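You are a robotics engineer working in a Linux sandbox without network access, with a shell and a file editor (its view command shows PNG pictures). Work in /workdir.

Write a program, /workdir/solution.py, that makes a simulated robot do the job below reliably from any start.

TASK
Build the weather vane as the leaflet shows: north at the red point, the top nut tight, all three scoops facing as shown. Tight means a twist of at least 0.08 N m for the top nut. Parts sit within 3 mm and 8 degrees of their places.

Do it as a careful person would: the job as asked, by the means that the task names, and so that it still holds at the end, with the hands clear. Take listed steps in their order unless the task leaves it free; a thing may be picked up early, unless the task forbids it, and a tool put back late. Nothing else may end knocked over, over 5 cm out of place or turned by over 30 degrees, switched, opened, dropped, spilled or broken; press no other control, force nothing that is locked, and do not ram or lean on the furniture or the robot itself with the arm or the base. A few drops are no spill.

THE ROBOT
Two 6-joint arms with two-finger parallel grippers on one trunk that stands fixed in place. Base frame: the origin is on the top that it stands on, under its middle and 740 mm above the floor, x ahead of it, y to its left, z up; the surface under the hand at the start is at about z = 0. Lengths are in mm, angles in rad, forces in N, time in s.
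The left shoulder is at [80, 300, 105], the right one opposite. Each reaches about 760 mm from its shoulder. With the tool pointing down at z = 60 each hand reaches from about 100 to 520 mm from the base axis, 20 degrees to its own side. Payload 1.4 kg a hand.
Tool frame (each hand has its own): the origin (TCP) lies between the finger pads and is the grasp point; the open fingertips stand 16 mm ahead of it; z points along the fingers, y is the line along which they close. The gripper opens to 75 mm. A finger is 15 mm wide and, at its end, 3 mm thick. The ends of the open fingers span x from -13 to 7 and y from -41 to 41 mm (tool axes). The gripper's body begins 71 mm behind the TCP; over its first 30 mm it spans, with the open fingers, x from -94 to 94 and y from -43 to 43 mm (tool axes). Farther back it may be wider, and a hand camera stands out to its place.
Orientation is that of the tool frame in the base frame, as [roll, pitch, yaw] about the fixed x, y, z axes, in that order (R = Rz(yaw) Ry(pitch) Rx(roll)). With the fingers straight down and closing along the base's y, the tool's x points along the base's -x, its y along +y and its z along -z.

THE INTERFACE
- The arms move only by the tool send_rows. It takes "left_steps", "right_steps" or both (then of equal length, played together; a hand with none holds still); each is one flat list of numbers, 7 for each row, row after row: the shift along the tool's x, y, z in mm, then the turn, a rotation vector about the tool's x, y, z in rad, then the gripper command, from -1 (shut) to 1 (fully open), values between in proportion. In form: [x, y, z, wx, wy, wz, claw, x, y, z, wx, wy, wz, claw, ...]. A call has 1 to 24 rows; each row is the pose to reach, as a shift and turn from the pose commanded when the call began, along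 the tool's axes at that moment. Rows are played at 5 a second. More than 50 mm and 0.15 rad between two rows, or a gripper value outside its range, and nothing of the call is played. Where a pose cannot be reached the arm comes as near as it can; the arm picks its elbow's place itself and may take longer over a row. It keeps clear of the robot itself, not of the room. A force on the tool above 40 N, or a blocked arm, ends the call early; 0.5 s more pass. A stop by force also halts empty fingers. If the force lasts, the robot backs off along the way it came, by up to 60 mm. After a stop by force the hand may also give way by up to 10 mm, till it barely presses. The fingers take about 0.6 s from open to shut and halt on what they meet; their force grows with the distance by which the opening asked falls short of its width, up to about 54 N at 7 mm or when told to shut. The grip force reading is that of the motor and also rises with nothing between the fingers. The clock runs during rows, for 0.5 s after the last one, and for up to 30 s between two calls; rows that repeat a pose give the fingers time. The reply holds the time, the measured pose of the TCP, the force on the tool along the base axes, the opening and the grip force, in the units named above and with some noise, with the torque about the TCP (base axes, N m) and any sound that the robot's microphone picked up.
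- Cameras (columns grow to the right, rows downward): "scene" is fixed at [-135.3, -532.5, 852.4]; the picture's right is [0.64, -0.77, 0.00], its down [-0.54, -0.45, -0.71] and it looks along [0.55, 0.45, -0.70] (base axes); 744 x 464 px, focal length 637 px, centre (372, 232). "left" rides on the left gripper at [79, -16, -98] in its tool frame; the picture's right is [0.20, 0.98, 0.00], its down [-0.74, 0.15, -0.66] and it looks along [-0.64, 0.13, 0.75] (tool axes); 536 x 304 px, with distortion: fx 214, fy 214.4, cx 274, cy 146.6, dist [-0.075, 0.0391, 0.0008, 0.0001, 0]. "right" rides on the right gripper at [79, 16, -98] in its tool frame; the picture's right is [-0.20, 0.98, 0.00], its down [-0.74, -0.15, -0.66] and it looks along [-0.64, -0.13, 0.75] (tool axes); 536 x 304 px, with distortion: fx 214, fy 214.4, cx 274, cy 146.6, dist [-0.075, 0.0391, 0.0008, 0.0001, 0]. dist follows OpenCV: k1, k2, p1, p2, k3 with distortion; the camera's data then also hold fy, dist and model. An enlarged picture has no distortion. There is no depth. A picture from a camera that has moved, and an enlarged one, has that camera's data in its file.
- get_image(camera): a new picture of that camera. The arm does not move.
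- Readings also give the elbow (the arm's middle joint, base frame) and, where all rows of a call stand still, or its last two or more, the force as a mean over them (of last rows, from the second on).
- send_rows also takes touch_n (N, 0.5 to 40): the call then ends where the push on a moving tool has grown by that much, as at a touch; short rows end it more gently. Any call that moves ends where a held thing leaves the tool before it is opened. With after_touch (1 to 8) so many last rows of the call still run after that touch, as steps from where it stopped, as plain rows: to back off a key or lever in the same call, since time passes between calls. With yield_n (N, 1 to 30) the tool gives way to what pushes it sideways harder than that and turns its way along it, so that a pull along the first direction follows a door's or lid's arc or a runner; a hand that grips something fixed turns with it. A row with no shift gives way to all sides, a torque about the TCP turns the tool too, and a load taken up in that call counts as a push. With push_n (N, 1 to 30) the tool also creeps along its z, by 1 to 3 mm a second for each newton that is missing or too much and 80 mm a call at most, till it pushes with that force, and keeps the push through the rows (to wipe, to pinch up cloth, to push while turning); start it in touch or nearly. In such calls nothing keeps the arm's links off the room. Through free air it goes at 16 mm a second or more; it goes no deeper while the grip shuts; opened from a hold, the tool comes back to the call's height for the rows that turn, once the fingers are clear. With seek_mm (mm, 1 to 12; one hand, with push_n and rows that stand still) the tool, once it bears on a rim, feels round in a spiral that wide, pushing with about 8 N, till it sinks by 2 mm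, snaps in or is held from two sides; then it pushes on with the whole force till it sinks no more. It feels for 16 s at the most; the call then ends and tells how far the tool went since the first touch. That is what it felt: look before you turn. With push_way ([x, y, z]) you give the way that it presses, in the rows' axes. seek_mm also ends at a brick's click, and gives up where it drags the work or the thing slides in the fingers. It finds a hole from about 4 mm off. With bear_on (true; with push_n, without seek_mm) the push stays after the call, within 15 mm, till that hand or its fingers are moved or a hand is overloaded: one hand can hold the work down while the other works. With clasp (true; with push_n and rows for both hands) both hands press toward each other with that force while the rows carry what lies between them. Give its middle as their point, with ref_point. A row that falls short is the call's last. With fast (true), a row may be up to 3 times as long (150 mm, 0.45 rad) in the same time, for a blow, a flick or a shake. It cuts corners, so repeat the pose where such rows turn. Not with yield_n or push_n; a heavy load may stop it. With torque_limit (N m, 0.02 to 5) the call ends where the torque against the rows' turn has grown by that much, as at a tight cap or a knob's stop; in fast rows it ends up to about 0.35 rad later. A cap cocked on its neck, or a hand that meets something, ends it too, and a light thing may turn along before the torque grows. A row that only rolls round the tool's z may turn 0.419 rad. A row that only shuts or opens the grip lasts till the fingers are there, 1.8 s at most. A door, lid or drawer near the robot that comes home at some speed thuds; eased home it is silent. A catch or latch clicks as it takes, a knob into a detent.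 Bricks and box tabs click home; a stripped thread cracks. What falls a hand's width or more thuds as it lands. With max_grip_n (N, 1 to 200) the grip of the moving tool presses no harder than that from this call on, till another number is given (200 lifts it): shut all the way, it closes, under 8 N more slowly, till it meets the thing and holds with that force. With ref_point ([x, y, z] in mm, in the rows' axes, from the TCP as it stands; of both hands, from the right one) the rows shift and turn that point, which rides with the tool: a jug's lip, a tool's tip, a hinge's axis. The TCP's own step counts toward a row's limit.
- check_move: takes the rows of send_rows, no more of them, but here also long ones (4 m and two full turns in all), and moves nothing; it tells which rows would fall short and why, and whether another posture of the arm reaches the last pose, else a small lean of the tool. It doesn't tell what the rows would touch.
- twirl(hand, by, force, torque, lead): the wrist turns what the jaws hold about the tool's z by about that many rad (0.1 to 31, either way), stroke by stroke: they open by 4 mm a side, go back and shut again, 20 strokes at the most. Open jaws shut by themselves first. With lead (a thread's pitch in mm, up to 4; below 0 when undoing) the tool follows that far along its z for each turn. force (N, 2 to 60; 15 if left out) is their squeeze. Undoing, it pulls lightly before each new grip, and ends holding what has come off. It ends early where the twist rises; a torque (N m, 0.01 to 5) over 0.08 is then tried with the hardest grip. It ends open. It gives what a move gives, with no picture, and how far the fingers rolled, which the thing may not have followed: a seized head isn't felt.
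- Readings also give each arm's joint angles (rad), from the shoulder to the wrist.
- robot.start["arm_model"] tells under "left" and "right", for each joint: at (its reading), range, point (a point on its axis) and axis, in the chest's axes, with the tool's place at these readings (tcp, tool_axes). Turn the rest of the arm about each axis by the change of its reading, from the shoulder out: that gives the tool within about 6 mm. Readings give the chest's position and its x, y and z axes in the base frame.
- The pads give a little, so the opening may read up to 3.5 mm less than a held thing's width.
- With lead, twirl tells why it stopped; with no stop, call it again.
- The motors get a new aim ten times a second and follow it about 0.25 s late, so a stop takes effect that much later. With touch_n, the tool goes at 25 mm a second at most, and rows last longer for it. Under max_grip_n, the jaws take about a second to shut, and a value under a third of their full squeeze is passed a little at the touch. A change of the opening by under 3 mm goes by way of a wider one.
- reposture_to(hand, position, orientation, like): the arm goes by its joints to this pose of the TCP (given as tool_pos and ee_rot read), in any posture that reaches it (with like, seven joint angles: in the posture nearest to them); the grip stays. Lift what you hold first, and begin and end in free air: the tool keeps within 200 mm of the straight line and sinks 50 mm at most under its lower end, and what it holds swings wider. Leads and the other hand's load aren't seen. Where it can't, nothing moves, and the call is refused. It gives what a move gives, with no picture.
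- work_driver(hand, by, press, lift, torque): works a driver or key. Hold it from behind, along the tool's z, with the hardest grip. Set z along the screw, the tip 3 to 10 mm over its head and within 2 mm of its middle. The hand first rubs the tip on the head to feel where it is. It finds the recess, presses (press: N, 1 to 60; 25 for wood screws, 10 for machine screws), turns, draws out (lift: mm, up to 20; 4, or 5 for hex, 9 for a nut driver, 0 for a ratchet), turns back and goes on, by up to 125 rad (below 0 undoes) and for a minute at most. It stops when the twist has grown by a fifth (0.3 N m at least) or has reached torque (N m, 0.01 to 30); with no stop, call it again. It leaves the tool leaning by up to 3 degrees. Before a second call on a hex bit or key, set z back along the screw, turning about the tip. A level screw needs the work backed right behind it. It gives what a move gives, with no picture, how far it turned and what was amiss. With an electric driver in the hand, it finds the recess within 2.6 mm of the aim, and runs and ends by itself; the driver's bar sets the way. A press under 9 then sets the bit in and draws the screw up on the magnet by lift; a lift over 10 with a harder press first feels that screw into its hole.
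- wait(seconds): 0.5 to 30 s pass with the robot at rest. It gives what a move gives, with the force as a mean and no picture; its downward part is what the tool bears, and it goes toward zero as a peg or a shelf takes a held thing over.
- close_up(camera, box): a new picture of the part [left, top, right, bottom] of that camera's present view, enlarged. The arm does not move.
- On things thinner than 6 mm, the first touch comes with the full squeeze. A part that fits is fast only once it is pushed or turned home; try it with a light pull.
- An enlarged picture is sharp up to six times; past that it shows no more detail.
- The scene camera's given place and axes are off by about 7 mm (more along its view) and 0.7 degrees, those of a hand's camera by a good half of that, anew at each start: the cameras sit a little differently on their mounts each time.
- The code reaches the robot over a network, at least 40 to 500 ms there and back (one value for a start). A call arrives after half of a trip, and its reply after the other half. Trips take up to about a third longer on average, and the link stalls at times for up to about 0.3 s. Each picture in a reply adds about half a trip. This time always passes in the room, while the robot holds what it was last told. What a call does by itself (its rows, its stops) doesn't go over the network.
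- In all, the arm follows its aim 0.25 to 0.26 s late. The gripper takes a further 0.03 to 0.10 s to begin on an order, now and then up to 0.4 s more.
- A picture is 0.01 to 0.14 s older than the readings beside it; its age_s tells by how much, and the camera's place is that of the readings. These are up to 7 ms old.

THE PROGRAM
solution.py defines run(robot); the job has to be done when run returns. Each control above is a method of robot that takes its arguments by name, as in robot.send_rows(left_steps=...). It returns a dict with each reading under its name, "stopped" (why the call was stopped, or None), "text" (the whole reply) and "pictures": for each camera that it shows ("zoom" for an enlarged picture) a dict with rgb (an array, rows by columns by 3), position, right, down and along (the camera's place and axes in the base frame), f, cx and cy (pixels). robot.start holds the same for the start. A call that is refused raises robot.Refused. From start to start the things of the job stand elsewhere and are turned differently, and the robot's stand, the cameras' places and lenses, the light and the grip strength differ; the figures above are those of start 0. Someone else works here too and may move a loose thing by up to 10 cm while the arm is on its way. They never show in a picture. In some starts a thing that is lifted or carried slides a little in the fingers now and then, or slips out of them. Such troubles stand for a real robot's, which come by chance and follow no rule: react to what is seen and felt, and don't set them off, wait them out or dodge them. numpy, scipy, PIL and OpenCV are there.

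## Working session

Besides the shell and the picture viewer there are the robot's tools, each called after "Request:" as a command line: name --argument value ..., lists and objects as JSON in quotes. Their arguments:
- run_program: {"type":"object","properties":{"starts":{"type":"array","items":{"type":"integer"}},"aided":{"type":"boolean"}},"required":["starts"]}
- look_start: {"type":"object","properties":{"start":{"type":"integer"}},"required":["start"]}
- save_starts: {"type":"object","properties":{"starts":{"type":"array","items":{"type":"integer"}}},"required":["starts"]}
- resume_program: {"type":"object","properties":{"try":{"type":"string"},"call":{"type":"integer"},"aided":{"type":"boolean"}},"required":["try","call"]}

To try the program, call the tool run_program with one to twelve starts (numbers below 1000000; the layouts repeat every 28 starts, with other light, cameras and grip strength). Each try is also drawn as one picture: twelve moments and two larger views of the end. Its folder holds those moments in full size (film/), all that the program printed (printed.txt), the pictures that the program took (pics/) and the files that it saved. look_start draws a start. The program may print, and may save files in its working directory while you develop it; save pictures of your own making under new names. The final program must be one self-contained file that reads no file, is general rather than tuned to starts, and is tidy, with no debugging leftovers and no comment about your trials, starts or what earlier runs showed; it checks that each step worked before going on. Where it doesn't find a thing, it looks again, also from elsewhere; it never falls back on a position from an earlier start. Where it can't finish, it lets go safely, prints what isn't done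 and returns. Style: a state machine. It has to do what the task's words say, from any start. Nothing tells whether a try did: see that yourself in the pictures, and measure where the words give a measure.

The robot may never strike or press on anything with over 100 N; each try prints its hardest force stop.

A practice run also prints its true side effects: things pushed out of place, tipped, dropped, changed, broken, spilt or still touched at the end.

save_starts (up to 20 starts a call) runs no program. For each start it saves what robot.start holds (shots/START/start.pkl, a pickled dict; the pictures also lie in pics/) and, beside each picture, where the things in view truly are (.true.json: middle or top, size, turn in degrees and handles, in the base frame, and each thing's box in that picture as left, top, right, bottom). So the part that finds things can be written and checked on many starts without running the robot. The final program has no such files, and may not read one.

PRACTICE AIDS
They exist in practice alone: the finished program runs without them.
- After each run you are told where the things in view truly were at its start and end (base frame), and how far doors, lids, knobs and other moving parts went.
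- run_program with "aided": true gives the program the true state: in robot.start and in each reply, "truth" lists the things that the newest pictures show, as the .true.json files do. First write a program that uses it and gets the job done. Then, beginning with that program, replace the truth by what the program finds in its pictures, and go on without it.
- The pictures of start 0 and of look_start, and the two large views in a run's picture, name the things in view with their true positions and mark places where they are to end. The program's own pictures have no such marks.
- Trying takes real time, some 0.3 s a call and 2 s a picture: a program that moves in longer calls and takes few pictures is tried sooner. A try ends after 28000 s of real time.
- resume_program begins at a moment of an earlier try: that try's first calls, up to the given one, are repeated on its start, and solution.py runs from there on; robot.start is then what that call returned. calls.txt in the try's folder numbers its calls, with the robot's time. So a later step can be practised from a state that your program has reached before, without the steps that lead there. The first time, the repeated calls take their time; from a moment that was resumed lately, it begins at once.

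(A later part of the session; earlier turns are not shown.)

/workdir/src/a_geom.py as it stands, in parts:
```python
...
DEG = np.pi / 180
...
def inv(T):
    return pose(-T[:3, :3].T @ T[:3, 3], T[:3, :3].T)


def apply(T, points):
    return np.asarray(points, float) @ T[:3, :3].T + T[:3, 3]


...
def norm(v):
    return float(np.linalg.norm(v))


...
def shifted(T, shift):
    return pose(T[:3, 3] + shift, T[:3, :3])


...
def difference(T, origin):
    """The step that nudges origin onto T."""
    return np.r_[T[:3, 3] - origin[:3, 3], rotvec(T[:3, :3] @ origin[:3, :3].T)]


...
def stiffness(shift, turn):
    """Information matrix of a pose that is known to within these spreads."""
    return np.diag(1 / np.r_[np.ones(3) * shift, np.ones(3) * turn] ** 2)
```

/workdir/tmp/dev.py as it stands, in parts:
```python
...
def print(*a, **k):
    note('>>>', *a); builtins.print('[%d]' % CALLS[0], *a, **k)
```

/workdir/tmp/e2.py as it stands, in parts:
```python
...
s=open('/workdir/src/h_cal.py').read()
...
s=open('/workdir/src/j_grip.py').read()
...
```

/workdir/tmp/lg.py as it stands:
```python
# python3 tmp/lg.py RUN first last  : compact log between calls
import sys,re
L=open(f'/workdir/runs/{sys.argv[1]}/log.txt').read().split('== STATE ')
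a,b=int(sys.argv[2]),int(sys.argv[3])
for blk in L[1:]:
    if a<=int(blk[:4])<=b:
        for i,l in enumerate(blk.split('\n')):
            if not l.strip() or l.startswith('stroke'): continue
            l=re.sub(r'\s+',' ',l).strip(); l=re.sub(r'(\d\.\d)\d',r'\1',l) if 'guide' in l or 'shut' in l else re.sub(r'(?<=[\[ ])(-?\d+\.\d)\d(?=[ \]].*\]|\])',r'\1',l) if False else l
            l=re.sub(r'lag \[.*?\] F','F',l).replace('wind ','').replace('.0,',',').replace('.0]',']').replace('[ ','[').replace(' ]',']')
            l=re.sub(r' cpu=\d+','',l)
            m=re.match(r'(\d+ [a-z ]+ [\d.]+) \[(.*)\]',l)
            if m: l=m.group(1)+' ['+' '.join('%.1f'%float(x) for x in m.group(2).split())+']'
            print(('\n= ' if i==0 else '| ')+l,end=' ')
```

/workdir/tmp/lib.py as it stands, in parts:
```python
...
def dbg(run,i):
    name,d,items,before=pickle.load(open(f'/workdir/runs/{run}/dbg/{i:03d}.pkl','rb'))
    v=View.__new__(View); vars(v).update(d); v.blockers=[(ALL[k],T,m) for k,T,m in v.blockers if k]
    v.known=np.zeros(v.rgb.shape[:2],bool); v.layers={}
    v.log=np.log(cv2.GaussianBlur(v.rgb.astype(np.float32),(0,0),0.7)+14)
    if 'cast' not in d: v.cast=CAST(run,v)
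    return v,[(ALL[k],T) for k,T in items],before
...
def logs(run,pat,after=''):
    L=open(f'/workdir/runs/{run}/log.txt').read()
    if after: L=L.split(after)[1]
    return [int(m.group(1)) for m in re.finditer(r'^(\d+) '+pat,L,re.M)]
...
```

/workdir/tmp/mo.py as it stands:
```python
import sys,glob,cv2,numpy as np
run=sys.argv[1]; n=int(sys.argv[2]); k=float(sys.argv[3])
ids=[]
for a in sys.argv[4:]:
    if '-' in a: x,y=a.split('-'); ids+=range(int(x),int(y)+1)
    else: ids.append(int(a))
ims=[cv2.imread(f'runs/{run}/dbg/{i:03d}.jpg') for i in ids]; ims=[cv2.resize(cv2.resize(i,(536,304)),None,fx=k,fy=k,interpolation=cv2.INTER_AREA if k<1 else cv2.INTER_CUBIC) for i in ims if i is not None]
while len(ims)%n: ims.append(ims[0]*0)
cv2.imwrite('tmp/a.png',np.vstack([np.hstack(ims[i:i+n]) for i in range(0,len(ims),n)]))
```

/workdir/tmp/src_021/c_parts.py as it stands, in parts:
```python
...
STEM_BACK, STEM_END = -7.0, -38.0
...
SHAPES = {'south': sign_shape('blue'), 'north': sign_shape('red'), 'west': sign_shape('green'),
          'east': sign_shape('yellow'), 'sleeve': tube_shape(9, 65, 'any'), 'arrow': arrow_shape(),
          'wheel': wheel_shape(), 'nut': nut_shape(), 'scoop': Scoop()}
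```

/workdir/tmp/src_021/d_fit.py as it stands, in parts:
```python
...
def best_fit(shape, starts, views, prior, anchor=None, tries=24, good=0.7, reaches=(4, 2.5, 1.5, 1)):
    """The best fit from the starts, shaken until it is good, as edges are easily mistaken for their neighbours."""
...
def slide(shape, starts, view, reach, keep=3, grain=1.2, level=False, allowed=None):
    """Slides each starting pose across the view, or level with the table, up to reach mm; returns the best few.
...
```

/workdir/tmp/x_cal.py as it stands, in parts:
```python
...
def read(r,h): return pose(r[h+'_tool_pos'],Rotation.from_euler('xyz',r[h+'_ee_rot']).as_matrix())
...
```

```bash
cd /workdir; cat tmp/dev.py tmp/lib.py tmp/ck.py tmp/full.py; cat xb.sh rs.sh
```

```text
# ---- development helpers
import pickle, time, os, builtins, traceback
def note(*a):
    with open('log.txt', 'a') as f: builtins.print(*a, file=f)
np.set_printoptions(precision=2, suppress=True, linewidth=170)
_shown = [0]
def show(name, view, items, found=None, before=None):
    im = (255 * (view.rgb / 255.) ** 0.7).astype(np.uint8).copy()
    for sh, T in items:
        t = Trace(sh, T, view, None, 400)
        if t.count:
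            for p in t.pixels: cv2.circle(im, tuple(np.round(p * 16).astype(int)), 10, (0, 255, 0), -1, cv2.LINE_AA, 4)
    _shown[0] += 1
    text = '%03d %s' % (_shown[0], name) + (' %.2f' % found.score if found else '')
    cv2.putText(im, text, (4, 14), 0, 0.5, (255, 0, 255), 1)
    os.makedirs('dbg', exist_ok=True)
    cv2.imwrite('dbg/%03d.jpg' % _shown[0], im[:, :, ::-1])
    keep = dict(vars(view)); keep.pop("chroma", None); keep.pop("log"); keep.pop('layers'); keep.pop('known'); keep['blockers'] = [(_kind(s), T, m) for s, T, m in view.blockers]
    pickle.dump((name, keep, [(_kind(s), T) for s, T in items], before), open('dbg/%03d.pkl' % _shown[0], 'wb'))
    note(text, difference(found.pose, before) * [1, 1, 1, 57.3, 57.3, 57.3] if before is not None else '')
def _kind(s):
    return next((k for k, v in {**SHAPES, 'base': BASE, 'racks': RACKS}.items() if v is s), None)
LOG = []
def report(arm, what, ref=None):
    LOG.append((what, arm.side, arm.aim, arm.read_pose(), {k: v for k, v in arm.link.readings.items() if k.startswith(arm.name)}, arm.grip)); pickle.dump(LOG, open('log.pkl', 'wb'))
    r = arm.link.readings; d = difference(arm.read_pose(), arm.aim) * [1, 1, 1, 57.3, 57.3, 57.3]
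    extra = [l for l in r['text'].split('\n') if not l.startswith(('left', 'right', 'clock', 'chest', 'truth'))]
    note('  [%d t%.0f] %s lag' % (CALLS[0], r['clock'], what), d, 'F', np.array(r.get(arm.name + '_mean force', arm.reading('contact_force'))), 'w', arm.reading('grip_width'), arm.reading('gripper_force'),
          '' if ref is None else difference(arm.tool @ arm.grip, ref) * [1, 1, 1, 57.3, 57.3, 57.3], r['stopped'] or '', ' '.join(extra)[:300])
SEEN = []; CALLS = [0]; SPENT = {}
class Counting:
    def __init__(self, robot): self._r = robot; self.start = robot.start; self.Refused = robot.Refused
    def __getattr__(self, name):
        def call(**k):
            t = time.time(); out = getattr(self._r, name)(**k); CALLS[0] += 1
            if out.get('stopped') or 'sound' in out.get('text', '').lower(): note('  !! call', CALLS[0], name, out.get('stopped'), [l for l in out['text'].split('\n') if 'sound' in l.lower() or 'stop' in l.lower()])
            for th in [t for t in out.get('truth') or [] if 'tilt' in t and 'centre' in t]:
                key = (th['name'], tuple(th['centre']), th['tilt'])
                if name != 'send_rows' and not any(k[0] == key[0] and norm(np.subtract(k[1], key[1])) < 2.5 and abs(k[2] - key[2]) < 3 for k in SEEN):
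                    SEEN.append(key); note('     truth', CALLS[0], th['name'], th['centre'], th['yaw'], th['tilt'])
            s = SPENT.setdefault(name, [0, 0]); s[0] += 1; s[1] += round(time.time() - t, 2)
            return out
        return call
def save(room, name, **more):
    state = dict(calls=CALLS[0], base=room.base.pose, things=[(t.kind, t.pose) for t in room.things], more=more,
                 arms=[dict(aim=a.aim, opening=a.opening, mount=a.mount, lens=a.lens, errors=a.errors, sightings=a.sightings, fingers=a.fingers, grip=a.grip, held=room.things.index(a.held) if a.held else None) for a in room.arms])
    pickle.dump(state, open(name + '.pkl', 'wb')); note('SAVED', name, 'after call', CALLS[0], 'cpu %.0f' % time.process_time(), SPENT)
def load(robot, path):
    state = pickle.load(open(path, 'rb')); link = Link(robot); arms = []
    things = [Thing(k, SHAPES[k], T) for k, T in state['things']]
    for name, d in zip(('left', 'right'), state['arms']):
        a = Arm.__new__(Arm); vars(a).update(d, link=link, name=name, side=1 if name == 'left' else -1, cast=np.zeros(2))
        a.held = None if d['held'] is None else things[d['held']]; arms.append(a)
    room = Room(arms); room.set_base(state['base']); room.things = things; CALLS[0] = state['calls']
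    return room, state['more']
def from_truth(room, truth):
    b = [t for t in truth if 'base' in t['name']][0]['centre']; W = room.base.pose @ inv(upright((b[0], b[1], 11)))
    for t in truth:
        kind = [k for k in SHAPES if k in t['name']]
        if kind and kind[0] != 'scoop':
            sh = SHAPES[kind[0]]; yaw = t['yaw'] * DEG + (np.pi / 2 if kind[0] in SIGNS else 0)
            T = upright(t['centre'], yaw) @ pose((0, 0, -t['size'][2] / 2))
            room.things.append(Thing(kind[0], sh, W @ T))
def all_truth(n):
    import json
    tr = {}
    for c in ('scene', 'left', 'right'):
        for t in json.load(open(f'/workdir/shots/{n % 28}/pics/000_{c}.true.json'))['things']: tr[(t['name'], tuple(t['centre']))] = t
    return list(tr.values())
def start_number():
    return int(os.path.basename(os.getcwd()).split('start')[1].split('_')[0])
import io
def _names():
    g = globals(); d = {('class', k): v for k, v in g.items() if isinstance(v, type) and k in ('Builder', 'Room', 'Arm', 'Link', 'Thing', 'Plan', 'Goal', 'Block', 'Shape', 'Fit', 'Cloud')}
    d.update({('shape', k): v for k, v in SHAPES.items()}); d.update({('obj', k): g[k] for k in ('BASE', 'RACKS', 'TRUNK', 'FEET', 'TRAY')}); return d
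def checkpoint(b, state):
    ids = {id(v): k for k, v in _names().items()}; ids[id(b.robot)] = 'robot'
    class P(pickle.Pickler):
        def persistent_id(self, o): return ids.get(id(o))
    ids[id(b.troubles)] = 'robot'
    link = b.room.arms[0].link; link.readings = {k: v for k, v in link.readings.items() if k not in ('pictures', 'truth')}
    os.makedirs('st', exist_ok=True); name = '%04d_%s_%s' % (CALLS[0], state.__name__, b.thing.kind if b.thing else '')
    with open('st/' + name + '.pkl', 'wb') as f: P(f).dump((b, state.__name__, CALLS[0]))
    note('== STATE', name, 't=%.0f cpu=%.0f' % (link.readings['clock'], time.process_time()))
def restore(robot, path):
    names = _names(); names['robot'] = robot
    class U(pickle.Unpickler):
        def persistent_load(self, k): return names[k]
    b, state, CALLS[0] = U(open(path, 'rb')).load()
    b.troubles = Setback, robot.Refused, ValueError
    for k, v in dict(failed=None, handovers=0, relays=collections.Counter()).items(): vars(b).setdefault(k, v)
    for t in b.room.things: vars(t).setdefault('tries', [])
    if not hasattr(b.room, 'clutter') and b.room.base: b.room.set_base(b.room.base.pose)
    for a in b.room.arms:
        if not hasattr(a, 'cast'): a.cast = CAST.get(a.name, np.zeros(2))
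    return b, getattr(b, state)
CAST = {}

import builtins
def print(*a, **k):
    note('>>>', *a); builtins.print('[%d]' % CALLS[0], *a, **k)
import pickle,glob,sys,json,time
for _f in sorted(glob.glob('/workdir/src/*.py')): exec(compile(open(_f).read(),_f,'exec'))
np.set_printoptions(precision=2,suppress=True,linewidth=170)
def rd(r,h): return pose(r[h+'_tool_pos'],Rotation.from_euler('xyz',r[h+'_ee_rot']).as_matrix())
def draw(view,items,k=1,gamma=0.7):
    im=cv2.resize((255*(view.rgb/255.)**gamma).astype(np.uint8),None,fx=k,fy=k,interpolation=cv2.INTER_CUBIC)
    for sh,T,*c in items:
        t=Trace(sh,T,view,None,2000)
        if t.count:
            for p in t.pixels: cv2.circle(im,tuple(np.round(((p+.5)*k-.5)*16).astype(int)),10,c[0] if c else (0,255,0),-1,cv2.LINE_AA,4)
    return im
def mosaic(ims,n,f='/workdir/tmp/a.png'):
    h=max(i.shape[0] for i in ims);w=max(i.shape[1] for i in ims)
    ims=[np.pad(i,((0,h-i.shape[0]),(0,w-i.shape[1]),(0,0))) for i in ims]
    while len(ims)%n: ims.append(ims[0]*0)
    cv2.imwrite(f,np.vstack([np.hstack(ims[i:i+n]) for i in range(0,len(ims),n)])[:,:,::-1])

ALL={**SHAPES,'base':BASE,'racks':RACKS}
def dbg(run,i):
    name,d,items,before=pickle.load(open(f'/workdir/runs/{run}/dbg/{i:03d}.pkl','rb'))
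    v=View.__new__(View); vars(v).update(d); v.blockers=[(ALL[k],T,m) for k,T,m in v.blockers if k]
    v.known=np.zeros(v.rgb.shape[:2],bool); v.layers={}
    v.log=np.log(cv2.GaussianBlur(v.rgb.astype(np.float32),(0,0),0.7)+14)
    if 'cast' not in d: v.cast=CAST(run,v)
    return v,[(ALL[k],T) for k,T in items],before
def crop(v,items,k=3,w=180,h=200,g=0.7):
    im=draw(v,items,k,g); c=v.project(apply(items[0][1],items[0][0].middle)); x=int(np.clip(c[0]-w/2,0,v.size[0]-w)); y=int(np.clip(c[1]-h/2,0,v.size[1]-h))
    return im[y*k:(y+h)*k,x*k:(x+w)*k]
import re
def logs(run,pat,after=''):
    L=open(f'/workdir/runs/{run}/log.txt').read()
    if after: L=L.split(after)[1]
    return [int(m.group(1)) for m in re.finditer(r'^(\d+) '+pat,L,re.M)]
def fake_room(run,state='cal'):
    B=pickle.load(open(f'/workdir/runs/{run}/{state}.pkl','rb'))['base']; n=int(run.split('start')[1].split('_')[0]); tr=all_truth(n)
    b=[t for t in tr if 'base' in t['name']][0]['centre']; W=B@inv(upright((b[0],b[1],11)))
    class A: held=None
    room=Room([A(),A()]); room.set_base(B)
    return room,[(k,apply(W,t['centre']),t['tilt'],t['yaw']) for t in tr for k in SHAPES if k in t['name']]

_C={}
def CAST(run,v):
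    if run not in _C:
        n=int(run.split('start')[1].split('_')[0]); _C[run]={}
        for i in logs(run,'survey'):
            name,d,_,_=pickle.load(open(f'/workdir/runs/{run}/dbg/{i:03d}.pkl','rb')); l=np.log(d['rgb'][262:296,190:350]+14.); _C[run].setdefault(round(d['f'],2),[]).append(np.median(l[...,::2]-l[...,1:2],(0,1)))
    ch=v.log[...,::2]-v.log[...,1:2]; cs=[np.median(c,0) for c in _C[run].values()]
    return max(cs,key=lambda c:(np.abs(ch-c).max(2)<0.06).mean())
exec(open('/workdir/tmp/lib.py').read()); 
exec(open('/workdir/tmp/dev.py').read().split('import builtins\ndef print')[0])
def note(*a): print(*a)
def show(*a): pass
class Rb:
    class Refused(Exception): pass
def ck(run,pat):
    return restore(Rb(),sorted(glob.glob(f'/workdir/runs/{run}/st/{pat}*'))[0])[0]

def run(robot):
    robot = Counting(robot); builder = Builder(robot)
    builder.run(builder.calibrate)
    note('END', SPENT, time.process_time())
#!/bin/bash
# usage: xb.sh LIMIT files...   (development build with watchdog)
L=$1; shift
(cat "$@"; echo; echo "LIMIT = $L"; cat tmp/watchdog.py) > solution.py; python3 -m py_compile solution.py
#!/bin/bash
# usage: rs.sh RUN/st/file.pkl STATES [limit]
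echo "RESUME = '/workdir/runs/$1'; STATES = $2" > tmp/res_cfg.py
./xb.sh ${3:-2400} src/*.py tmp/dev.py tmp/res_cfg.py tmp/res.py
```

```bash
cd /workdir; cat src/d_fit.py
```

```text
# ---------------------------------------------------------------- pictures and fitting

def behind_balls(balls, eye, points):
    """Which points cannot be seen from eye for the balls (x, y, z, radius)."""
    rays, centres = points - eye, balls[:, :3] - eye
    length = np.linalg.norm(rays, axis=1)
    rays = rays / length[:, None]
    middle = unit(rays.mean(0))
    distance = np.linalg.norm(centres, axis=1)
    cone = np.arccos(min(1, (rays @ middle).min())) + np.arcsin(np.minimum(balls[:, 3] / distance, 1))
    near = (centres @ middle > distance * np.cos(np.minimum(cone, np.pi))) & (distance > balls[:, 3])
    along = rays @ centres[near].T
    inside = distance[near] ** 2 - along ** 2 < balls[near, 3] ** 2
    return np.any(inside & (along > 0) & (along < length[:, None]), 1)


# Below this slope a hand's camera shows the hand itself.
PALM = 0.42
# What an edge counts for where it cannot be seen.
UNSEEN = 0.15


class View:
    """A picture without distortion, the pose of its camera, and what may block the sight."""

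    def __init__(self, picture, cast=(0, 0)):
        rgb = np.ascontiguousarray(picture['rgb'], np.uint8)
        self.f, self.centre = float(picture['f']), np.array([picture['cx'], picture['cy']], float) - 0.5
        if 'dist' in picture:
            given = np.array([[self.f, 0, self.centre[0]], [0, picture['fy'], self.centre[1]], [0, 0, 1]])
            ideal = np.array([[self.f, 0, self.centre[0]], [0, self.f, self.centre[1]], [0, 0, 1]])
            rgb = cv2.undistort(rgb, given, np.asarray(picture['dist'], float), None, ideal)
        self.rgb = rgb
        self.size = np.array(rgb.shape[1::-1])
        self.log = np.log(cv2.GaussianBlur(rgb.astype(np.float32), (0, 0), 0.7) + 14)
        axes = np.c_[picture['right'], picture['down'], picture['along']]
        self.pose = pose(picture['position'], Rotation.from_matrix(axes).as_matrix())
        self.cast, self.blockers, self.balls = cast, [], np.zeros((0, 4))
        self.known, self.layers = np.zeros(rgb.shape[:2], bool), {}

    @property
    def eye(self):
        return self.pose[:3, 3]

    def chroma(self):
        """The colour of each pixel against grey, as log(red / green) and log(blue / green)."""
        chroma = self.log[..., ::2] - self.log[..., 1:2] - np.float32(self.cast)
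        plain = np.abs(chroma).max(2) < 0.14
        return chroma - (np.median(chroma[plain], 0) if plain.mean() > 0.1 else 0)

    def project(self, points):
        local = apply(inv(self.pose), points)
        return local[..., :2] / np.maximum(local[..., 2:], 1e-3) * self.f + self.centre

    def rays(self, pixels):
        flat = (np.asarray(pixels, float) - self.centre) / self.f
        return unit(np.concatenate([flat, np.ones_like(flat[..., :1])], -1)) @ self.pose[:3, :3].T

    def on_level(self, pixels, z):
        rays = self.rays(pixels)
        return self.eye + rays * (z - self.eye[2]) / np.minimum(rays[..., 2:], -1e-3)

    def sees(self, points, border=3):
        pixels = self.project(points)
        seen = np.all((pixels > border) & (pixels < self.size - 1 - border), 1)
        seen &= pixels[:, 1] < self.centre[1] + PALM * self.f
        seen &= (points - self.eye) @ self.pose[:3, 2] > 20
        for shape, T, margin in self.blockers:
            if seen.any():
                back = inv(T)
                seen[seen] = ~shape.hides(apply(back, self.eye), apply(back, points[seen]), margin)
        if seen.any():
            seen[seen] = ~behind_balls(self.balls, self.eye, points[seen])
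        return seen

    def sample(self, image, pixels):
        pixels = pixels.astype(np.float32)
        return cv2.remap(image, pixels[..., 0], pixels[..., 1], cv2.INTER_LINEAR, borderMode=cv2.BORDER_REPLICATE)

    def edges(self, shrink, tone, sector):
        """How clearly the shrunk picture shows an edge of this tone that faces this way, from 0 to 1."""
        if shrink not in self.layers:
            def shrunk(image):
                return cv2.resize(image, None, fx=shrink, fy=shrink, interpolation=cv2.INTER_AREA)

            small = cv2.GaussianBlur(shrunk(self.log), (0, 0), 0.8)
            slopes = [cv2.Sobel(small, cv2.CV_32F, *d, scale=0.25) for d in ((1, 0), (0, 1))]
            self.layers[shrink] = (*slopes, shrunk(self.known.astype(np.float32)) > 0.3)
        if (shrink, tone, sector) not in self.layers:
            (gx, gy, known), angle = self.layers[shrink], sector * np.pi / 8
            fall, across = -(gx * np.cos(angle) + gy * np.sin(angle)), gy * np.cos(angle) - gx * np.sin(angle)
            size = np.maximum(fall @ CONTRASTS[tone], 0) if tone else np.sqrt(np.mean(fall ** 2, 2))
            size = size ** 2 / (size ** 2 + 0.05 ** 2 + 2 * np.mean(across ** 2, 2))
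            self.layers[shrink, tone, sector] = np.where(known, UNSEEN, size).astype(np.float32)
        return self.layers[shrink, tone, sector]


class Trace:
    """The visible edges of a shape in one view, with the picture's edges across each of them."""

    def __init__(self, shape, T, view, reach, most=260, whole=False):
        eye = apply(inv(T), view.eye)
        index, toned = shape.outline(eye)
        keep = view.sees(apply(T, shape.points[index])) | whole
        index, toned, self.share = index[keep], toned[keep], keep.sum() / max(len(keep), 1)
        lifted = shape.points[index] + 0.05 * shape.outward[index]
        keep = ~shape.hides(eye, lifted + 0.3 * unit(eye - lifted), -0.02)
        index, toned = index[keep], toned[keep]
        points = apply(T, shape.points[index])
        pixels = view.project(points)
        along = view.project(points + shape.along[index] @ T[:3, :3].T) - pixels
        total = np.cumsum(np.linalg.norm(along, axis=1))
        self.view, self.count = view, 0
        if len(index) < 4 or total[-1] < 12:
            return
        marks = np.linspace(0, total[-1], int(min(most, total[-1] / 2.5)) + 1)[:-1] + 1
        pick = np.unique(np.searchsorted(total, marks))
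        index, toned, points, pixels, along = index[pick], toned[pick], points[pick], pixels[pick], unit(along[pick])
        beside = shape.points[index] + 0.5 * shape.outward[index]
        toned &= (shape.sharp[index] == 2) | ~shape.hides(eye, beside + 200 * unit(beside - eye))
        normal = along[:, ::-1] * [1, -1]
        out = view.project(points + 0.2 * shape.outward[index] @ T[:3, :3].T) - pixels
        normal *= np.where(np.sum(normal * out, 1) < 0, -1, 1)[:, None]
        self.count, self.index, self.local = len(index), index, shape.points[index]
        self.pixels, self.normal = pixels, normal
        self.weight = np.where(toned, 1.0, 0.5)
        self.scale = view.f / np.median((points - view.eye) @ view.pose[:3, 2])
        self.tones = np.where(toned, shape.tone[index], 0)
        self.swelling = (toned & (shape.sharp[index] != 2)) * self.scale
        if reach:
            self.search(along, self.tones, int(np.clip(reach * self.scale, 4, 70)))

    def search(self, along, tones, reach):
        steps = np.arange(-reach - 2, reach + 3)
        line = self.pixels[:, None] + steps[:, None] * self.normal[:, None]
        profile = sum(self.view.sample(self.view.log, line + k * along[:, None]) for k in (-1.5, 0, 1.5)) / 3
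        fall = profile[:, :-2] - profile[:, 2:]
        plain = np.sqrt(np.mean(fall ** 2, 2))
        signed = np.einsum('nkc,nc->nk', fall, CONTRASTS[tones])
        edge = np.where(tones[:, None] > 0, np.maximum(signed, 0), plain)
        left, middle, right = edge[:, :-2], edge[:, 1:-1], edge[:, 2:]
        peak = np.where((middle > left) & (middle >= right), middle, 0)
        best = np.argsort(-peak, 1)[:, :5]
        left, middle, right, peak = (np.take_along_axis(a, best, 1) for a in (left, middle, right, peak))
        self.offsets = best - reach + np.clip(0.5 * (left - right) / np.minimum(left - 2 * middle + right, -1e-6), -1, 1)
        floor = 0.03 + 1.5 * np.median(plain)
        self.strength = peak ** 2 / (peak ** 2 + floor ** 2) * (peak / (peak[:, :1] + 1e-6)) ** 0.3

    def residuals(self, T, swell, blur):
        """Misfit of each sample in pixels, its weight, and its change with a nudge of T and with swell."""
        view = self.view
        points = apply(T, self.local)
        local = apply(inv(view.pose), points)
        flat = local[:, :2] / local[:, 2:]
        moved = np.sum((flat * view.f + view.centre - self.pixels) * self.normal, 1) + swell * self.swelling
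        gaps = self.offsets - moved[:, None]
        likely = self.strength * np.exp(-0.5 * (gaps / blur) ** 2)
        best = likely.argmax(1)[:, None]
        pull = np.c_[self.normal, -np.sum(self.normal * flat, 1)] * (view.f / local[:, 2:]) @ view.pose[:3, :3].T
        return (np.take_along_axis(gaps, best, 1)[:, 0], likely.max(1) * self.weight,
                np.c_[pull, np.cross(points - T[:3, 3], pull), self.swelling])


class Fit:
    """A fitted pose and how well it is known.

    score tells how far the pictures bear out its edges, least the same for the edges that run in
    the worst direction, and share how much of it is in sight.
    """

    def __init__(self, T, score=0.0, info=np.zeros((6, 6)), share=0.0, least=0.0):
        self.pose, self.score, self.info, self.share, self.least = T, score, info, share, least


def fit(shape, start, views, prior, reaches=(6, 3, 1.5), most=260, anchor=None):
    """Moves a shape from start until its edges lie on those in the views.

    prior is the information that holds it to anchor (start, if none is given); reaches are the
    distances in mm over which edges are sought, round by round. Sheen and blur make an outline
    look a little wider or narrower than it is, so this swell is fitted too.
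    """
    T, anchor, swell = start, start if anchor is None else anchor, 0.0
    held = np.pad(prior, (0, 1)) + np.diag([0] * 6 + [0.22 ** -2])
    for reach in reaches:
        traces = [t for t in (Trace(shape, T, view, reach, most) for view in views) if t.count]
        if not traces:
            return Fit(start)
        for share in (0.6, 0.45, 0.3, 0.2):
            info, pull = np.zeros((7, 7)), np.zeros(7)
            for trace in traces:
                blur = max(share * reach * trace.scale, 1.0)
                gap, weight, change = trace.residuals(T, swell, blur)
                weight = weight / (blur ** 2 * max(1, trace.count / 40))
                info += (change.T * weight) @ change
                pull += change.T @ (weight * gap)
            step = np.linalg.solve(info + held, pull - held @ np.r_[difference(T, anchor), swell])
            T, swell = nudged(T, step[:6]), np.clip(swell + step[6], -0.6, 0.6)
    support = np.concatenate([t.residuals(T, swell, max(1.0, 0.3 * t.scale))[1] for t in traces])
    weight = np.concatenate([t.weight for t in traces])
    facing = (np.vstack([t.normal for t in traces]) @ ring(1, 0, 16)[:8, :2].T) ** 4
    info = info[:6, :6] - np.outer(info[6, :6], info[6, :6]) / (info + held)[6, 6]
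    return Fit(T, support.sum() / weight.sum(), info, max(t.share for t in traces),
               np.min(support @ facing / (weight @ facing + 0.5)))


def best_fit(shape, starts, views, prior, anchor=None, tries=24, good=0.7, reaches=(4, 2.5, 1.5, 1)):
    """The best fit from the starts, shaken until it is good, as edges are easily mistaken for their neighbours."""
    anchor, random = starts[0] if anchor is None else anchor, np.random.default_rng(1)

    def merit(found):
        step = difference(found.pose, anchor)
        return found.score - 0.002 * step @ prior @ step

    best = max((fit(shape, start, views, prior, reaches, anchor=anchor) for start in starts), key=merit)
    for _ in range(tries):
        if best.score > good:
            break
        spread = np.linalg.cholesky(np.linalg.inv(prior + best.info * random.choice([3e-4, 2e-3])))
        start = nudged(best.pose, 1.3 * spread @ random.normal(size=6))
        best = max(best, fit(shape, start, views, prior, reaches, anchor=anchor), key=merit)
    return best


def slide(shape, starts, view, reach, keep=3, grain=1.2, level=False, allowed=None):
    """Slides each starting pose across the view, or level with the table, up to reach mm; returns the best few.

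    allowed tells of places whether the shape's middle may be there.
    """
    depth = (np.mean([apply(T, shape.middle) for T in starts], 0) - view.eye) @ view.pose[:3, 2]
    if depth < 30:
        return []
    shrink = min(1.0, 1.25 ** round(np.log(depth / view.f / grain) / np.log(1.25)))
    lens = np.diag([view.f * shrink, view.f * shrink, 1])
    lens[:2, 2] = (view.centre + 0.5) * shrink - 0.5
    lens = lens @ view.pose[:3, :3].T
    steps, span, found = grain * (np.eye(3) if level else view.pose[:3, :3])[:, :2], int(np.ceil(reach / grain)), []
    offsets = np.moveaxis(np.mgrid[-span:span + 1, -span:span + 1][::-1], 0, -1) @ steps.T
    mask = allowed(apply(starts[0], shape.middle) + offsets.reshape(-1, 3)).reshape(offsets.shape[:2]) if allowed else 1
    for T in starts:
        trace = Trace(shape, T, view, None, 130, level)
        if trace.count < 8:
            continue
        warps = np.tile(np.c_[lens @ steps, Z], (trace.count, 1, 1))
        warps[:, :, 2] = (apply(T, trace.local) - steps @ [span, span] - view.eye) @ lens.T
        sectors = np.round(np.arctan2(trace.normal[:, 1], trace.normal[:, 0]) * 8 / np.pi).astype(int)
        total = np.zeros((2 * span + 1,) * 2, np.float32)
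        for warp, sector, tone, weight in zip(warps, sectors, trace.tones, trace.weight):
            edges = cv2.warpPerspective(view.edges(shrink, tone, sector % (16 if tone else 8)), warp, total.shape,
                                        flags=cv2.WARP_INVERSE_MAP | cv2.INTER_NEAREST, borderValue=UNSEEN)
            cv2.scaleAdd(edges, weight, total, total)
        total *= mask
        best = np.unravel_index(total.argmax(), total.shape)
        found.append(Fit(shifted(T, offsets[best]), float(total[best]) / (trace.weight.sum() + 6)))
    return sorted(found, key=lambda f: -f.score)[:keep]
```

```bash
cd /workdir; cat > tmp/t1.py <<'EOF'
exec(open('/workdir/tmp/lib.py').read())
from multiprocessing import Pool
def one(a):
    run,i=a
    v0,items,wheel=dbg(run,i-1); v,_,seat=dbg(run,i); out=[]
    for rock in (0.15,1.0,2.0):
        W=SHAPES['wheel']
        starts=[wheel]+[s.pose for s in slide(W,[wheel],v0,7,1,0.8)]
        f=best_fit(W,starts,[v0],stiffness(1.4,np.array([rock,rock,0.15 if rock<1 else 0.5])*DEG),tries=0 if rock<1 else 6,good=0.62,reaches=(3,2,1.2,0.8))
        v.pose=wheel@inv(f.pose)@v0.pose
        S=SHAPES['scoop']
        g=best_fit(S,[shifted(seat,h*Z) for h in (0,4,8,12)],[v],stiffness((1,1,4),np.array([2,2,3])*DEG),tries=8,good=0.6)
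        d=difference(g.pose,seat); t=difference(f.pose,wheel)
        out.append('%.2f t%.1f %.2f xy%.1f z%4.1f'%(f.score,norm(t[3:5])/DEG,g.score,norm(d[:2]),d[2]))
    return run[4:],i,' | '.join(out)
jobs=[(r,i) for r in ['023_start84','023_start63','023_start74','023_start58','023_start92'] for i in logs(r,'check scoop')[:8]]
with Pool(6) as p:
    for o in p.map(one,jobs): print(*o)
EOF
nproc; time python3 tmp/t1.py
```

```text
2
start84 154 0.36 t0.0 0.44 xy1.8 z-3.6 | 0.64 t2.5 0.59 xy0.7 z 0.1 | 0.67 t2.7 0.60 xy0.8 z 0.2
start84 157 0.33 t0.1 0.43 xy2.3 z-4.1 | 0.61 t3.0 0.43 xy0.9 z 0.5 | 0.61 t3.1 0.45 xy1.2 z 0.7
start84 160 0.38 t0.1 0.58 xy3.1 z-3.9 | 0.56 t2.1 0.59 xy0.9 z-0.9 | 0.61 t2.5 0.58 xy0.8 z-0.4
start84 163 0.42 t0.0 0.47 xy2.1 z-4.9 | 0.46 t0.6 0.47 xy1.7 z-3.7 | 0.50 t1.7 0.46 xy1.2 z-1.6
start84 166 0.50 t0.1 0.42 xy0.4 z-4.5 | 0.60 t1.5 0.40 xy0.2 z-2.1 | 0.64 t2.9 0.40 xy0.1 z 0.5
start63 148 0.49 t0.1 0.53 xy0.6 z-3.1 | 0.73 t2.7 0.55 xy0.5 z 0.1 | 0.76 t3.1 0.55 xy0.4 z 0.3
start63 151 0.50 t0.1 0.48 xy2.2 z-2.5 | 0.67 t1.6 0.53 xy1.7 z-0.9 | 0.69 t2.1 0.54 xy1.4 z-0.6
start63 154 0.44 t0.0 0.68 xy1.3 z-3.8 | 0.72 t3.1 0.70 xy0.6 z 0.1 | 0.73 t3.3 0.69 xy0.6 z 0.2
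start63 157 0.43 t0.1 0.09 xy0.3 z 5.6 | 0.48 t0.5 0.09 xy0.5 z 5.9 | 0.52 t1.8 0.50 xy1.4 z-0.6
start63 160 0.45 t0.1 0.58 xy0.8 z-2.7 | 0.64 t2.3 0.58 xy0.5 z 0.3 | 0.68 t2.9 0.58 xy0.4 z 0.5
start63 182 0.63 t0.1 0.44 xy0.3 z 0.5 | 0.64 t0.4 0.44 xy0.2 z 0.5 | 0.65 t0.4 0.44 xy0.2 z 0.5
start74 180 0.44 t0.1 0.55 xy1.4 z-4.0 | 0.72 t2.4 0.58 xy0.6 z-0.3 | 0.73 t2.5 0.57 xy0.6 z-0.2
start74 183 0.34 t0.0 0.52 xy3.1 z-1.9 | 0.60 t1.9 0.52 xy2.1 z-0.3 | 0.61 t2.0 0.52 xy2.0 z-0.1
start74 186 0.32 t0.1 0.61 xy2.5 z-2.7 | 0.70 t2.1 0.63 xy1.5 z-0.5 | 0.74 t2.3 0.63 xy1.3 z-0.3
start74 189 0.49 t0.2 0.57 xy1.9 z-1.6 | 0.71 t1.3 0.60 xy1.7 z 0.3 | 0.73 t1.5 0.60 xy1.6 z 0.4
start74 209 0.66 t0.0 0.63 xy0.4 z 0.1 | 0.66 t0.1 0.64 xy0.4 z 0.0 | 0.66 t0.1 0.63 xy0.4 z 0.0
start74 229 0.61 t0.0 0.62 xy0.9 z-2.1 | 0.61 t0.1 0.63 xy0.9 z-2.2 | 0.61 t0.4 0.63 xy0.8 z-2.3
start74 232 0.61 t0.0 0.65 xy0.9 z-2.0 | 0.61 t0.2 0.65 xy0.8 z-2.1 | 0.60 t0.4 0.65 xy0.8 z-2.2
start74 235 0.57 t0.0 0.64 xy0.1 z-0.6 | 0.57 t0.1 0.65 xy0.1 z-0.7 | 0.57 t0.3 0.65 xy0.1 z-0.9
start58 174 0.52 t0.1 0.59 xy3.7 z-3.2 | 0.58 t1.0 0.60 xy2.9 z-1.8 | 0.67 t2.8 0.60 xy1.1 z 0.6
start58 177 0.45 t0.1 0.38 xy0.4 z 0.8 | 0.50 t1.1 0.40 xy0.6 z 1.5 | 0.50 t1.7 0.40 xy0.8 z 1.6
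start58 201 0.72 t0.0 0.55 xy0.4 z 0.8 | 0.73 t0.1 0.55 xy0.4 z 0.8 | 0.73 t0.1 0.55 xy0.4 z 0.8
start58 228 0.74 t0.1 0.53 xy0.6 z 0.4 | 0.74 t0.4 0.54 xy0.6 z 0.4 | 0.75 t0.5 0.54 xy0.6 z 0.5
start58 231 0.74 t0.1 0.44 xy0.6 z 1.1 | 0.75 t0.3 0.44 xy0.6 z 1.3 | 0.75 t0.3 0.44 xy0.6 z 1.3
start58 234 0.75 t0.1 0.53 xy0.7 z 0.4 | 0.76 t0.4 0.53 xy0.6 z 0.4 | 0.76 t0.6 0.54 xy0.6 z 0.5
start58 237 0.74 t0.1 0.66 xy0.8 z 0.7 | 0.76 t0.4 0.67 xy0.8 z 0.4 | 0.76 t0.5 0.66 xy0.9 z 0.3
start92 168 0.39 t0.1 0.61 xy0.9 z-2.4 | 0.62 t2.0 0.60 xy0.3 z 0.2 | 0.63 t2.2 0.60 xy0.3 z 0.3
start92 190 0.69 t0.0 0.44 xy0.6 z 0.2 | 0.69 t0.2 0.45 xy0.5 z 0.3 | 0.71 t0.2 0.45 xy0.5 z 0.3
start92 210 0.66 t0.1 0.50 xy0.5 z 0.3 | 0.67 t0.2 0.50 xy0.5 z 0.2 | 0.67 t0.2 0.50 xy0.5 z 0.2
start92 213 0.65 t0.1 0.48 xy0.4 z 0.3 | 0.65 t0.2 0.48 xy0.4 z 0.2 | 0.65 t0.2 0.48 xy0.4 z 0.2
start92 216 0.65 t0.1 0.66 xy0.5 z 0.4 | 0.66 t0.2 0.65 xy0.4 z 0.2 | 0.66 t0.2 0.65 xy0.5 z 0.3
start92 219 0.64 t0.1 0.52 xy0.1 z 0.2 | 0.65 t0.2 0.54 xy0.1 z 0.3 | 0.65 t0.2 0.53 xy0.0 z 0.3
real	0m18.755s
user	0m34.584s
sys	0m0.401s
```

```bash
cd /workdir; cat > tmp/t2.py <<'EOF'
exec(open('/workdir/tmp/lib.py').read())
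from multiprocessing import Pool
def one(a):
    run,i=a
    # i: first anchor; i+1 second; i+2,i+3 held
    out=[]; feet=[]
    for rock in (0.15,1.0,2.0):
        vs=[];sc=[]
        for k in (0,1):
            v0,items,wheel=dbg(run,i+k); v,it,before=dbg(run,i+2+k)
            W=SHAPES['wheel']
            starts=[wheel]+[s.pose for s in slide(W,[wheel],v0,7,1,0.8)]
            f=best_fit(W,starts,[v0],stiffness(1.4,np.array([rock,rock,0.15 if rock<1 else 0.3])*DEG),tries=0,reaches=(3,2,1.2,0.8))
            v.pose=wheel@inv(f.pose)@v0.pose; vs.append(v); sc.append('%.2f/%.1f'%(f.score,norm(difference(f.pose,wheel)[3:5])/DEG))
        S=SHAPES['scoop']; T=it[0][1]
        g=best_fit(S,[T],vs,stiffness(3,4*DEG),tries=12,good=0.6,reaches=(3,2,1.2,0.8))
        foot=apply(g.pose,np.array([STEM_BACK,0,STEM_END])); feet.append(foot)
        out.append('%s %.2f %s'%(' '.join(sc),g.score,np.round(foot-feet[0],1) if len(feet)>1 else ''))
    return run[4:],i,' | '.join(out)
jobs=[]
for r in ['023_start73','023_start74','023_start58','023_start92','023_start109']:
    A=logs(r,'anchor'); H=logs(r,'held scoop')
    jobs+=[(r,i) for i in A if i+1 in A and i+2 in H and i+3 in H][1::2]
with Pool(2) as p:
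    for o in p.map(one,jobs): print(*o)
EOF
time python3 tmp/t2.py
```

```text
start73 167 0.68/0.1 0.49/0.0 0.46  | 0.72/0.4 0.49/0.2 0.48 [-0.  -0.1 -0.3] | 0.71/0.4 0.49/0.3 0.47 [-0.3 -0.1 -0.3]
start73 191 0.65/0.0 0.72/0.0 0.51  | 0.65/0.1 0.73/0.4 0.51 [ 0.2 -0.3  0. ] | 0.65/0.1 0.75/0.4 0.51 [ 0.2 -0.3  0. ]
start73 211 0.62/0.0 0.66/0.0 0.47  | 0.63/0.4 0.66/0.3 0.48 [-0.1 -0.1  0.2] | 0.63/0.5 0.66/0.5 0.47 [-0.2 -0.1  0.2]
start74 174 0.72/0.0 0.64/0.0 0.49  | 0.73/0.1 0.65/0.1 0.48 [0. 0. 0.] | 0.73/0.1 0.64/0.2 0.49 [0. 0. 0.]
start74 203 0.71/0.0 0.57/0.0 0.48  | 0.70/0.1 0.59/0.4 0.53 [-0.1  0.  -1.1] | 0.70/0.1 0.58/0.5 0.52 [-0.1  0.  -1.1]
start74 223 0.54/0.1 0.65/0.0 0.41  | 0.57/0.3 0.66/0.6 0.41 [-0.9  1.1  0.3] | 0.58/0.3 0.65/1.1 0.40 [-0.8  0.8  0.4]
start58 168 0.46/0.1 0.50/0.0 0.41  | 0.60/0.8 0.51/0.2 0.40 [0.2 0.2 0.4] | 0.62/1.6 0.52/0.6 0.41 [ 0.3  0.2 -0.3]
start58 195 0.62/0.1 0.57/0.1 0.45  | 0.74/1.1 0.65/0.9 0.46 [-0.1 -0.2 -0.1] | 0.74/1.2 0.65/1.1 0.46 [-0.1 -0.2 -0.1]
start58 216 0.82/0.1 0.57/0.0 0.49  | 0.84/0.6 0.57/0.1 0.50 [ 0.1 -0.   0.1] | 0.84/1.0 0.57/0.2 0.50 [ 0.1 -0.   0.2]
start92 149 0.65/0.0 0.47/0.0 0.44  | 0.66/0.2 0.47/0.2 0.43 [-0.1 -0.1 -0. ] | 0.66/0.2 0.47/0.3 0.42 [-0.1 -0.1 -0. ]
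start92 162 0.66/0.0 0.52/0.0 0.45  | 0.66/0.1 0.53/0.2 0.45 [-0.  0. -0.] | 0.66/0.2 0.53/0.4 0.45 [-0.  0.  0.]
start92 184 0.44/0.1 0.48/0.1 0.44  | 0.55/1.2 0.61/1.2 0.43 [ 0.2 -0.4 -0.1] | 0.56/1.7 0.63/1.9 0.42 [ 0.  -0.7 -0. ]
start92 204 0.49/0.1 0.57/0.1 0.44  | 0.58/0.3 0.61/0.6 0.40 [ 0.1  0.1 -0.2] | 0.58/0.4 0.61/0.8 0.40 [ 0.1  0.2 -0.1]
start109 179 0.60/0.0 0.42/0.0 0.49  | 0.60/0.4 0.53/0.4 0.47 [0.5 0.6 0. ] | 0.60/0.5 0.47/1.1 0.47 [ 0.3  0.1 -1. ]
start109 192 0.68/0.1 0.54/0.0 0.56  | 0.71/0.7 0.54/0.1 0.54 [0.4 0.1 0.2] | 0.72/1.1 0.54/0.1 0.54 [0.5 0.2 0.2]
start109 212 0.54/0.1 0.42/0.1 0.39  | 0.74/1.6 0.54/0.9 0.39 [-0.3  0.3 -0.1] | 0.74/1.7 0.55/1.2 0.41 [-0.4  0.3 -0.2]
start109 231 0.61/0.0 0.68/0.0 0.42  | 0.61/0.1 0.69/0.2 0.42 [-0.  0. -0.] | 0.61/0.1 0.69/0.3 0.42 [-0.  0. -0.]
real	0m19.639s
user	0m35.927s
sys	0m0.316s
```

```bash
cd /workdir; python3 tmp/lg.py 023_start58 478 503; python3 tmp/lg.py 023_start58 571 579; echo; echo; python3 tmp/lg.py 023_start73 518 534
```

```text
= 0479_choose_scoop t=1082 | 178 wheel 0.53 [0.6 -0.2 0.3 -0.1 -0.7 5.7] 
= 0482_locate_scoop t=1090 | 179 lead scoop 0.60 [8.1 0.6 8.3 -83.6 -12.9 -75.1] 
= 0484_prepare_scoop t=1094 | plan scoop right cost 8.0 lean 69 turn 0.0 plan_relay 
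= 0484_take_scoop t=1094 | refused 
= 0486_prepare_scoop t=1102 | plan scoop right cost 12.6 lean 61 turn 0.0 plan 
= 0486_take_scoop t=1102 | 180 look scoop 0.43 [1.0 2.5 2.1 0.4 -0.4 0.7] | [496 t1123] shut F [0.4 0.3 1] w 36.8 27.9 
= 0497_carry_scoop t=1125 | truth 498 scoop [537, -281, 8] 79.0 75 | truth 498 scoop [450, -296, 36] -164.0 76 | 181 held scoop 0.36 [2.2 -3.1 0.2 -28.9 38.3 -58.9] 
= 0498_put_down_scoop t=1125 | [500 t1135] guide [0 -1] h=-6.0 F [-2.1 1.1 2.9] w 36.7 27.3 [-8.8 -0.8 5.5 -0.3 1.8 0] | [501 t1137] guide [0. -0.] h=-5.4 F [-0.8 0.2 3.7] w 36.7 27.3 [-8.3 -0.3 5.3 -0.2 1.7 0] | >>> Setback: the scoop had to be laid down again. 
= 0503_recover_scoop t=1140 
= 0571_fit_scoop t=1303 | truth 573 scoop [212, -31, 197] -150.0 1 | 207 wheel 0.50 [-1.2 -0.2 0.5 -0.5 -0.1 -0.5] | 208 wheel 0.50 [-1.2 -0.2 0.5 -0.5 -0.1 -0.5] | 209 anchor 0.73 [-0.9 -1.1 0.0 -0.1 0.0 0.1] | 210 anchor 0.42 [-1.0 0.4 0.1 -0.0 -0.0 0.1] | 211 held scoop 0.50 [1.1 -0.5 0.1 0.4 -0.7 -0.4] | 212 held scoop 0.50 [1.1 -0.5 0.1 0.4 -0.7 -0.4] | >>> Setback: the scoop is not seen in the hand. 
= 0574_recover_scoop t=1308 | truth 578 scoop [212, -31, 213] -150.0 1 | base shift 0.65 [-2.28 -0.3 0. 0. 0. -0.34] 
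= 0578_carry_scoop t=1320 | 213 held scoop 0.56 [0.1 0.1 -0.2 -0.1 -0.3 -0.2] 


= 0518_prepare_scoop t=1125 | plan scoop right cost 2.0 lean 45 turn 0.0 plan 
= 0518_take_scoop t=1125 | 177 look scoop 0.58 [0.5 0.4 0.1 -0.0 -0.0 -0.0] | [527 t1142] shut F [-2.2 -0.7 -0.1] w 38.3 27.9 
= 0528_carry_scoop t=1144 | truth 529 scoop [469, -48, 34] -65.0 70 | 178 held scoop 0.60 [0.2 -0.3 -0.5 -5.7 -2.9 2.1] 
= 0529_put_down_scoop t=1144 | [531 t1150] guide [0 -1] h=-2.1 F [-1.8 -1.5 -0.6] w 38.3 28.4 [2.7 0.4 1.7 0.4 -0.4 0.1] | [532 t1152] guide [0. -0.] h=-1.6 F [0.7 2. 0.1] w 38.3 28.1 [2.2 0.1 1.2 0.4 -0.3 0.1] | >>> Setback: the scoop had to be laid down again. 
= 0534_recover_scoop t=1155 
= 0534_choose_scoop t=1155 | truth 537 scoop [286, -58, 19] -62.0 75 | 179 wheel 0.57 [0.1 0.1 -0.3 -0.0 0.1 -0.0] 
```

```bash
cd /workdir; python3 tmp/mo.py 023_start58 3 1 179 180 181 211 212 213; grep -n "def stem_seen" -A28 src/i_find.py; grep -n "def colour_share" -A22 src/*.py;  grep -n "def best_spin" -A22 src/*.py
```

```text
151:def stem_seen(view, T):
152-    """From 1 where a scoop's stem shows at this pose, by 0 where it would be hidden, to -1 where it is lacking."""
153-    points = apply(T, np.linspace([STEM_BACK, 0, STEM_END + 1], [STEM_BACK, 0, -20], 18))
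154-    sights, hue = unit(points - view.eye), np.array(HUES['scoop'])
155-    shown = (np.linalg.norm(np.cross(sights, T[:3, 3] - view.eye), axis=1) > 21) & view.sees(points)
156-    bands = points + np.array([0, -7, 7])[:, None, None] * unit(np.cross(sights, T[:3, 2]))
157-    stem, *beside = view.sample(view.chroma, view.project(bands)) @ hue / (hue @ hue)
158-    excess = stem - np.minimum(np.maximum(*beside), 0.45)
159-    return float(np.clip(excess / 0.09 - 1, -1, 1) @ shown / len(points))
160-
161-
162-def best_spin(kind, T, views):
163-    """T turned about the axis of a cup or hub until what stands out from it suits the views."""
164-    if kind == 'scoop':
165-        spins = [T @ pose(turn=rot(X * angle * DEG)) for angle in range(0, 360, 4)]
166-        shown = np.array([sum(stem_seen(view, P) for view in views) for P in spins])
167-        return spins[np.argmax(shown + (np.roll(shown, 1) + np.roll(shown, -1)) / 2)]
168-    found = slide(SHAPES[kind], [T @ spin(angle * DEG) for angle in range(-60, 61, 2)], views[-1], 3, 1, 0.8)
169-    return pose(T[:3, 3], found[0].pose[:3, :3]) if found else T
170-
171-
172-def overlap(room, shape, T):
173-    """How much of a part, at this pose, would be inside the racks, the base or another part."""
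174-    points = apply(T, shape.skin[::9])
175-    points = points[points[:, 2] > BOARD_TOP + RACK_TOP] if in_rack(room, T) else points
176-    solids = [t for t in room.obstacles() if isinstance(t.shape, Shape) and t.shape is not SHAPES['scoop']]
177-    return float(np.mean(np.min([Block.gap(t.shape, apply(inv(t.pose), points), 0) for t in solids], 0) < -2))
178-
179-
src/i_find.py:56:def colour_share(view, kind, T):
src/i_find.py-57-    """How much of what is in sight of a part, at this pose, has its colour."""
src/i_find.py-58-    points = apply(T, SHAPES[kind].core)
src/i_find.py-59-    pixels = view.project(points[view.sees(points)]).round().astype(int)
src/i_find.py-60-    if not len(pixels):
src/i_find.py-61-        return 0.0
src/i_find.py-62-    if kind in HUES:
src/i_find.py-63-        return float(hue_match(view, kind)[pixels[:, 1], pixels[:, 0]].mean())
src/i_find.py-64-    grey = np.abs(view.chroma[pixels[:, 1], pixels[:, 0]]).max(1) < 0.2
src/i_find.py-65-    lightness = view.log[pixels[:, 1], pixels[:, 0]].mean(1) - np.quantile(view.log, 0.7)
src/i_find.py-66-    return float(np.mean(grey & (lightness < -0.2 if kind == 'arrow' else lightness > -0.7)))
src/i_find.py-67-
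src/i_find.py-68-
src/i_find.py-69-def overflow(view, kind, T):
src/i_find.py-70-    """How much of the part's colour lies just outside its outline at this pose."""
src/i_find.py-71-    if kind not in HUES:
src/i_find.py-72-        return 0.0
src/i_find.py-73-    outside = cv2.distanceTransform((~silhouette(view, SHAPES[kind], T)).astype(np.uint8), cv2.DIST_L2, 3)
src/i_find.py-74-    outside *= (T[:3, 3] - view.eye) @ view.pose[:3, 2] / view.f
src/i_find.py-75-    rim = (outside > 1.5) & (outside < 5) & ~view.known
src/i_find.py-76-    return float(hue_match(view, kind)[rim].mean()) if rim.any() else 0.0
src/i_find.py-77-
src/i_find.py-78-
src/i_find.py:162:def best_spin(kind, T, views):
src/i_find.py-163-    """T turned about the axis of a cup or hub until what stands out from it suits the views."""
src/i_find.py-164-    if kind == 'scoop':
src/i_find.py-165-        spins = [T @ pose(turn=rot(X * angle * DEG)) for angle in range(0, 360, 4)]
src/i_find.py-166-        shown = np.array([sum(stem_seen(view, P) for view in views) for P in spins])
src/i_find.py-167-        return spins[np.argmax(shown + (np.roll(shown, 1) + np.roll(shown, -1)) / 2)]
src/i_find.py-168-    found = slide(SHAPES[kind], [T @ spin(angle * DEG) for angle in range(-60, 61, 2)], views[-1], 3, 1, 0.8)
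src/i_find.py-169-    return pose(T[:3, 3], found[0].pose[:3, :3]) if found else T
src/i_find.py-170-
src/i_find.py-171-
src/i_find.py-172-def overlap(room, shape, T):
src/i_find.py-173-    """How much of a part, at this pose, would be inside the racks, the base or another part."""
src/i_find.py-174-    points = apply(T, shape.skin[::9])
src/i_find.py-175-    points = points[points[:, 2] > BOARD_TOP + RACK_TOP] if in_rack(room, T) else points
src/i_find.py-176-    solids = [t for t in room.obstacles() if isinstance(t.shape, Shape) and t.shape is not SHAPES['scoop']]
src/i_find.py-177-    return float(np.mean(np.min([Block.gap(t.shape, apply(inv(t.pose), points), 0) for t in solids], 0) < -2))
src/i_find.py-178-
src/i_find.py-179-
src/i_find.py-180-def identify(room, view, kind, place, reach):
src/i_find.py-181-    """The best fit of a part, in whatever way it lies, near a place in a view."""
src/i_find.py-182-    shape, fits = SHAPES[kind], []
src/i_find.py-183-
src/i_find.py-184-    def attempt(start, oddness, tries):
```

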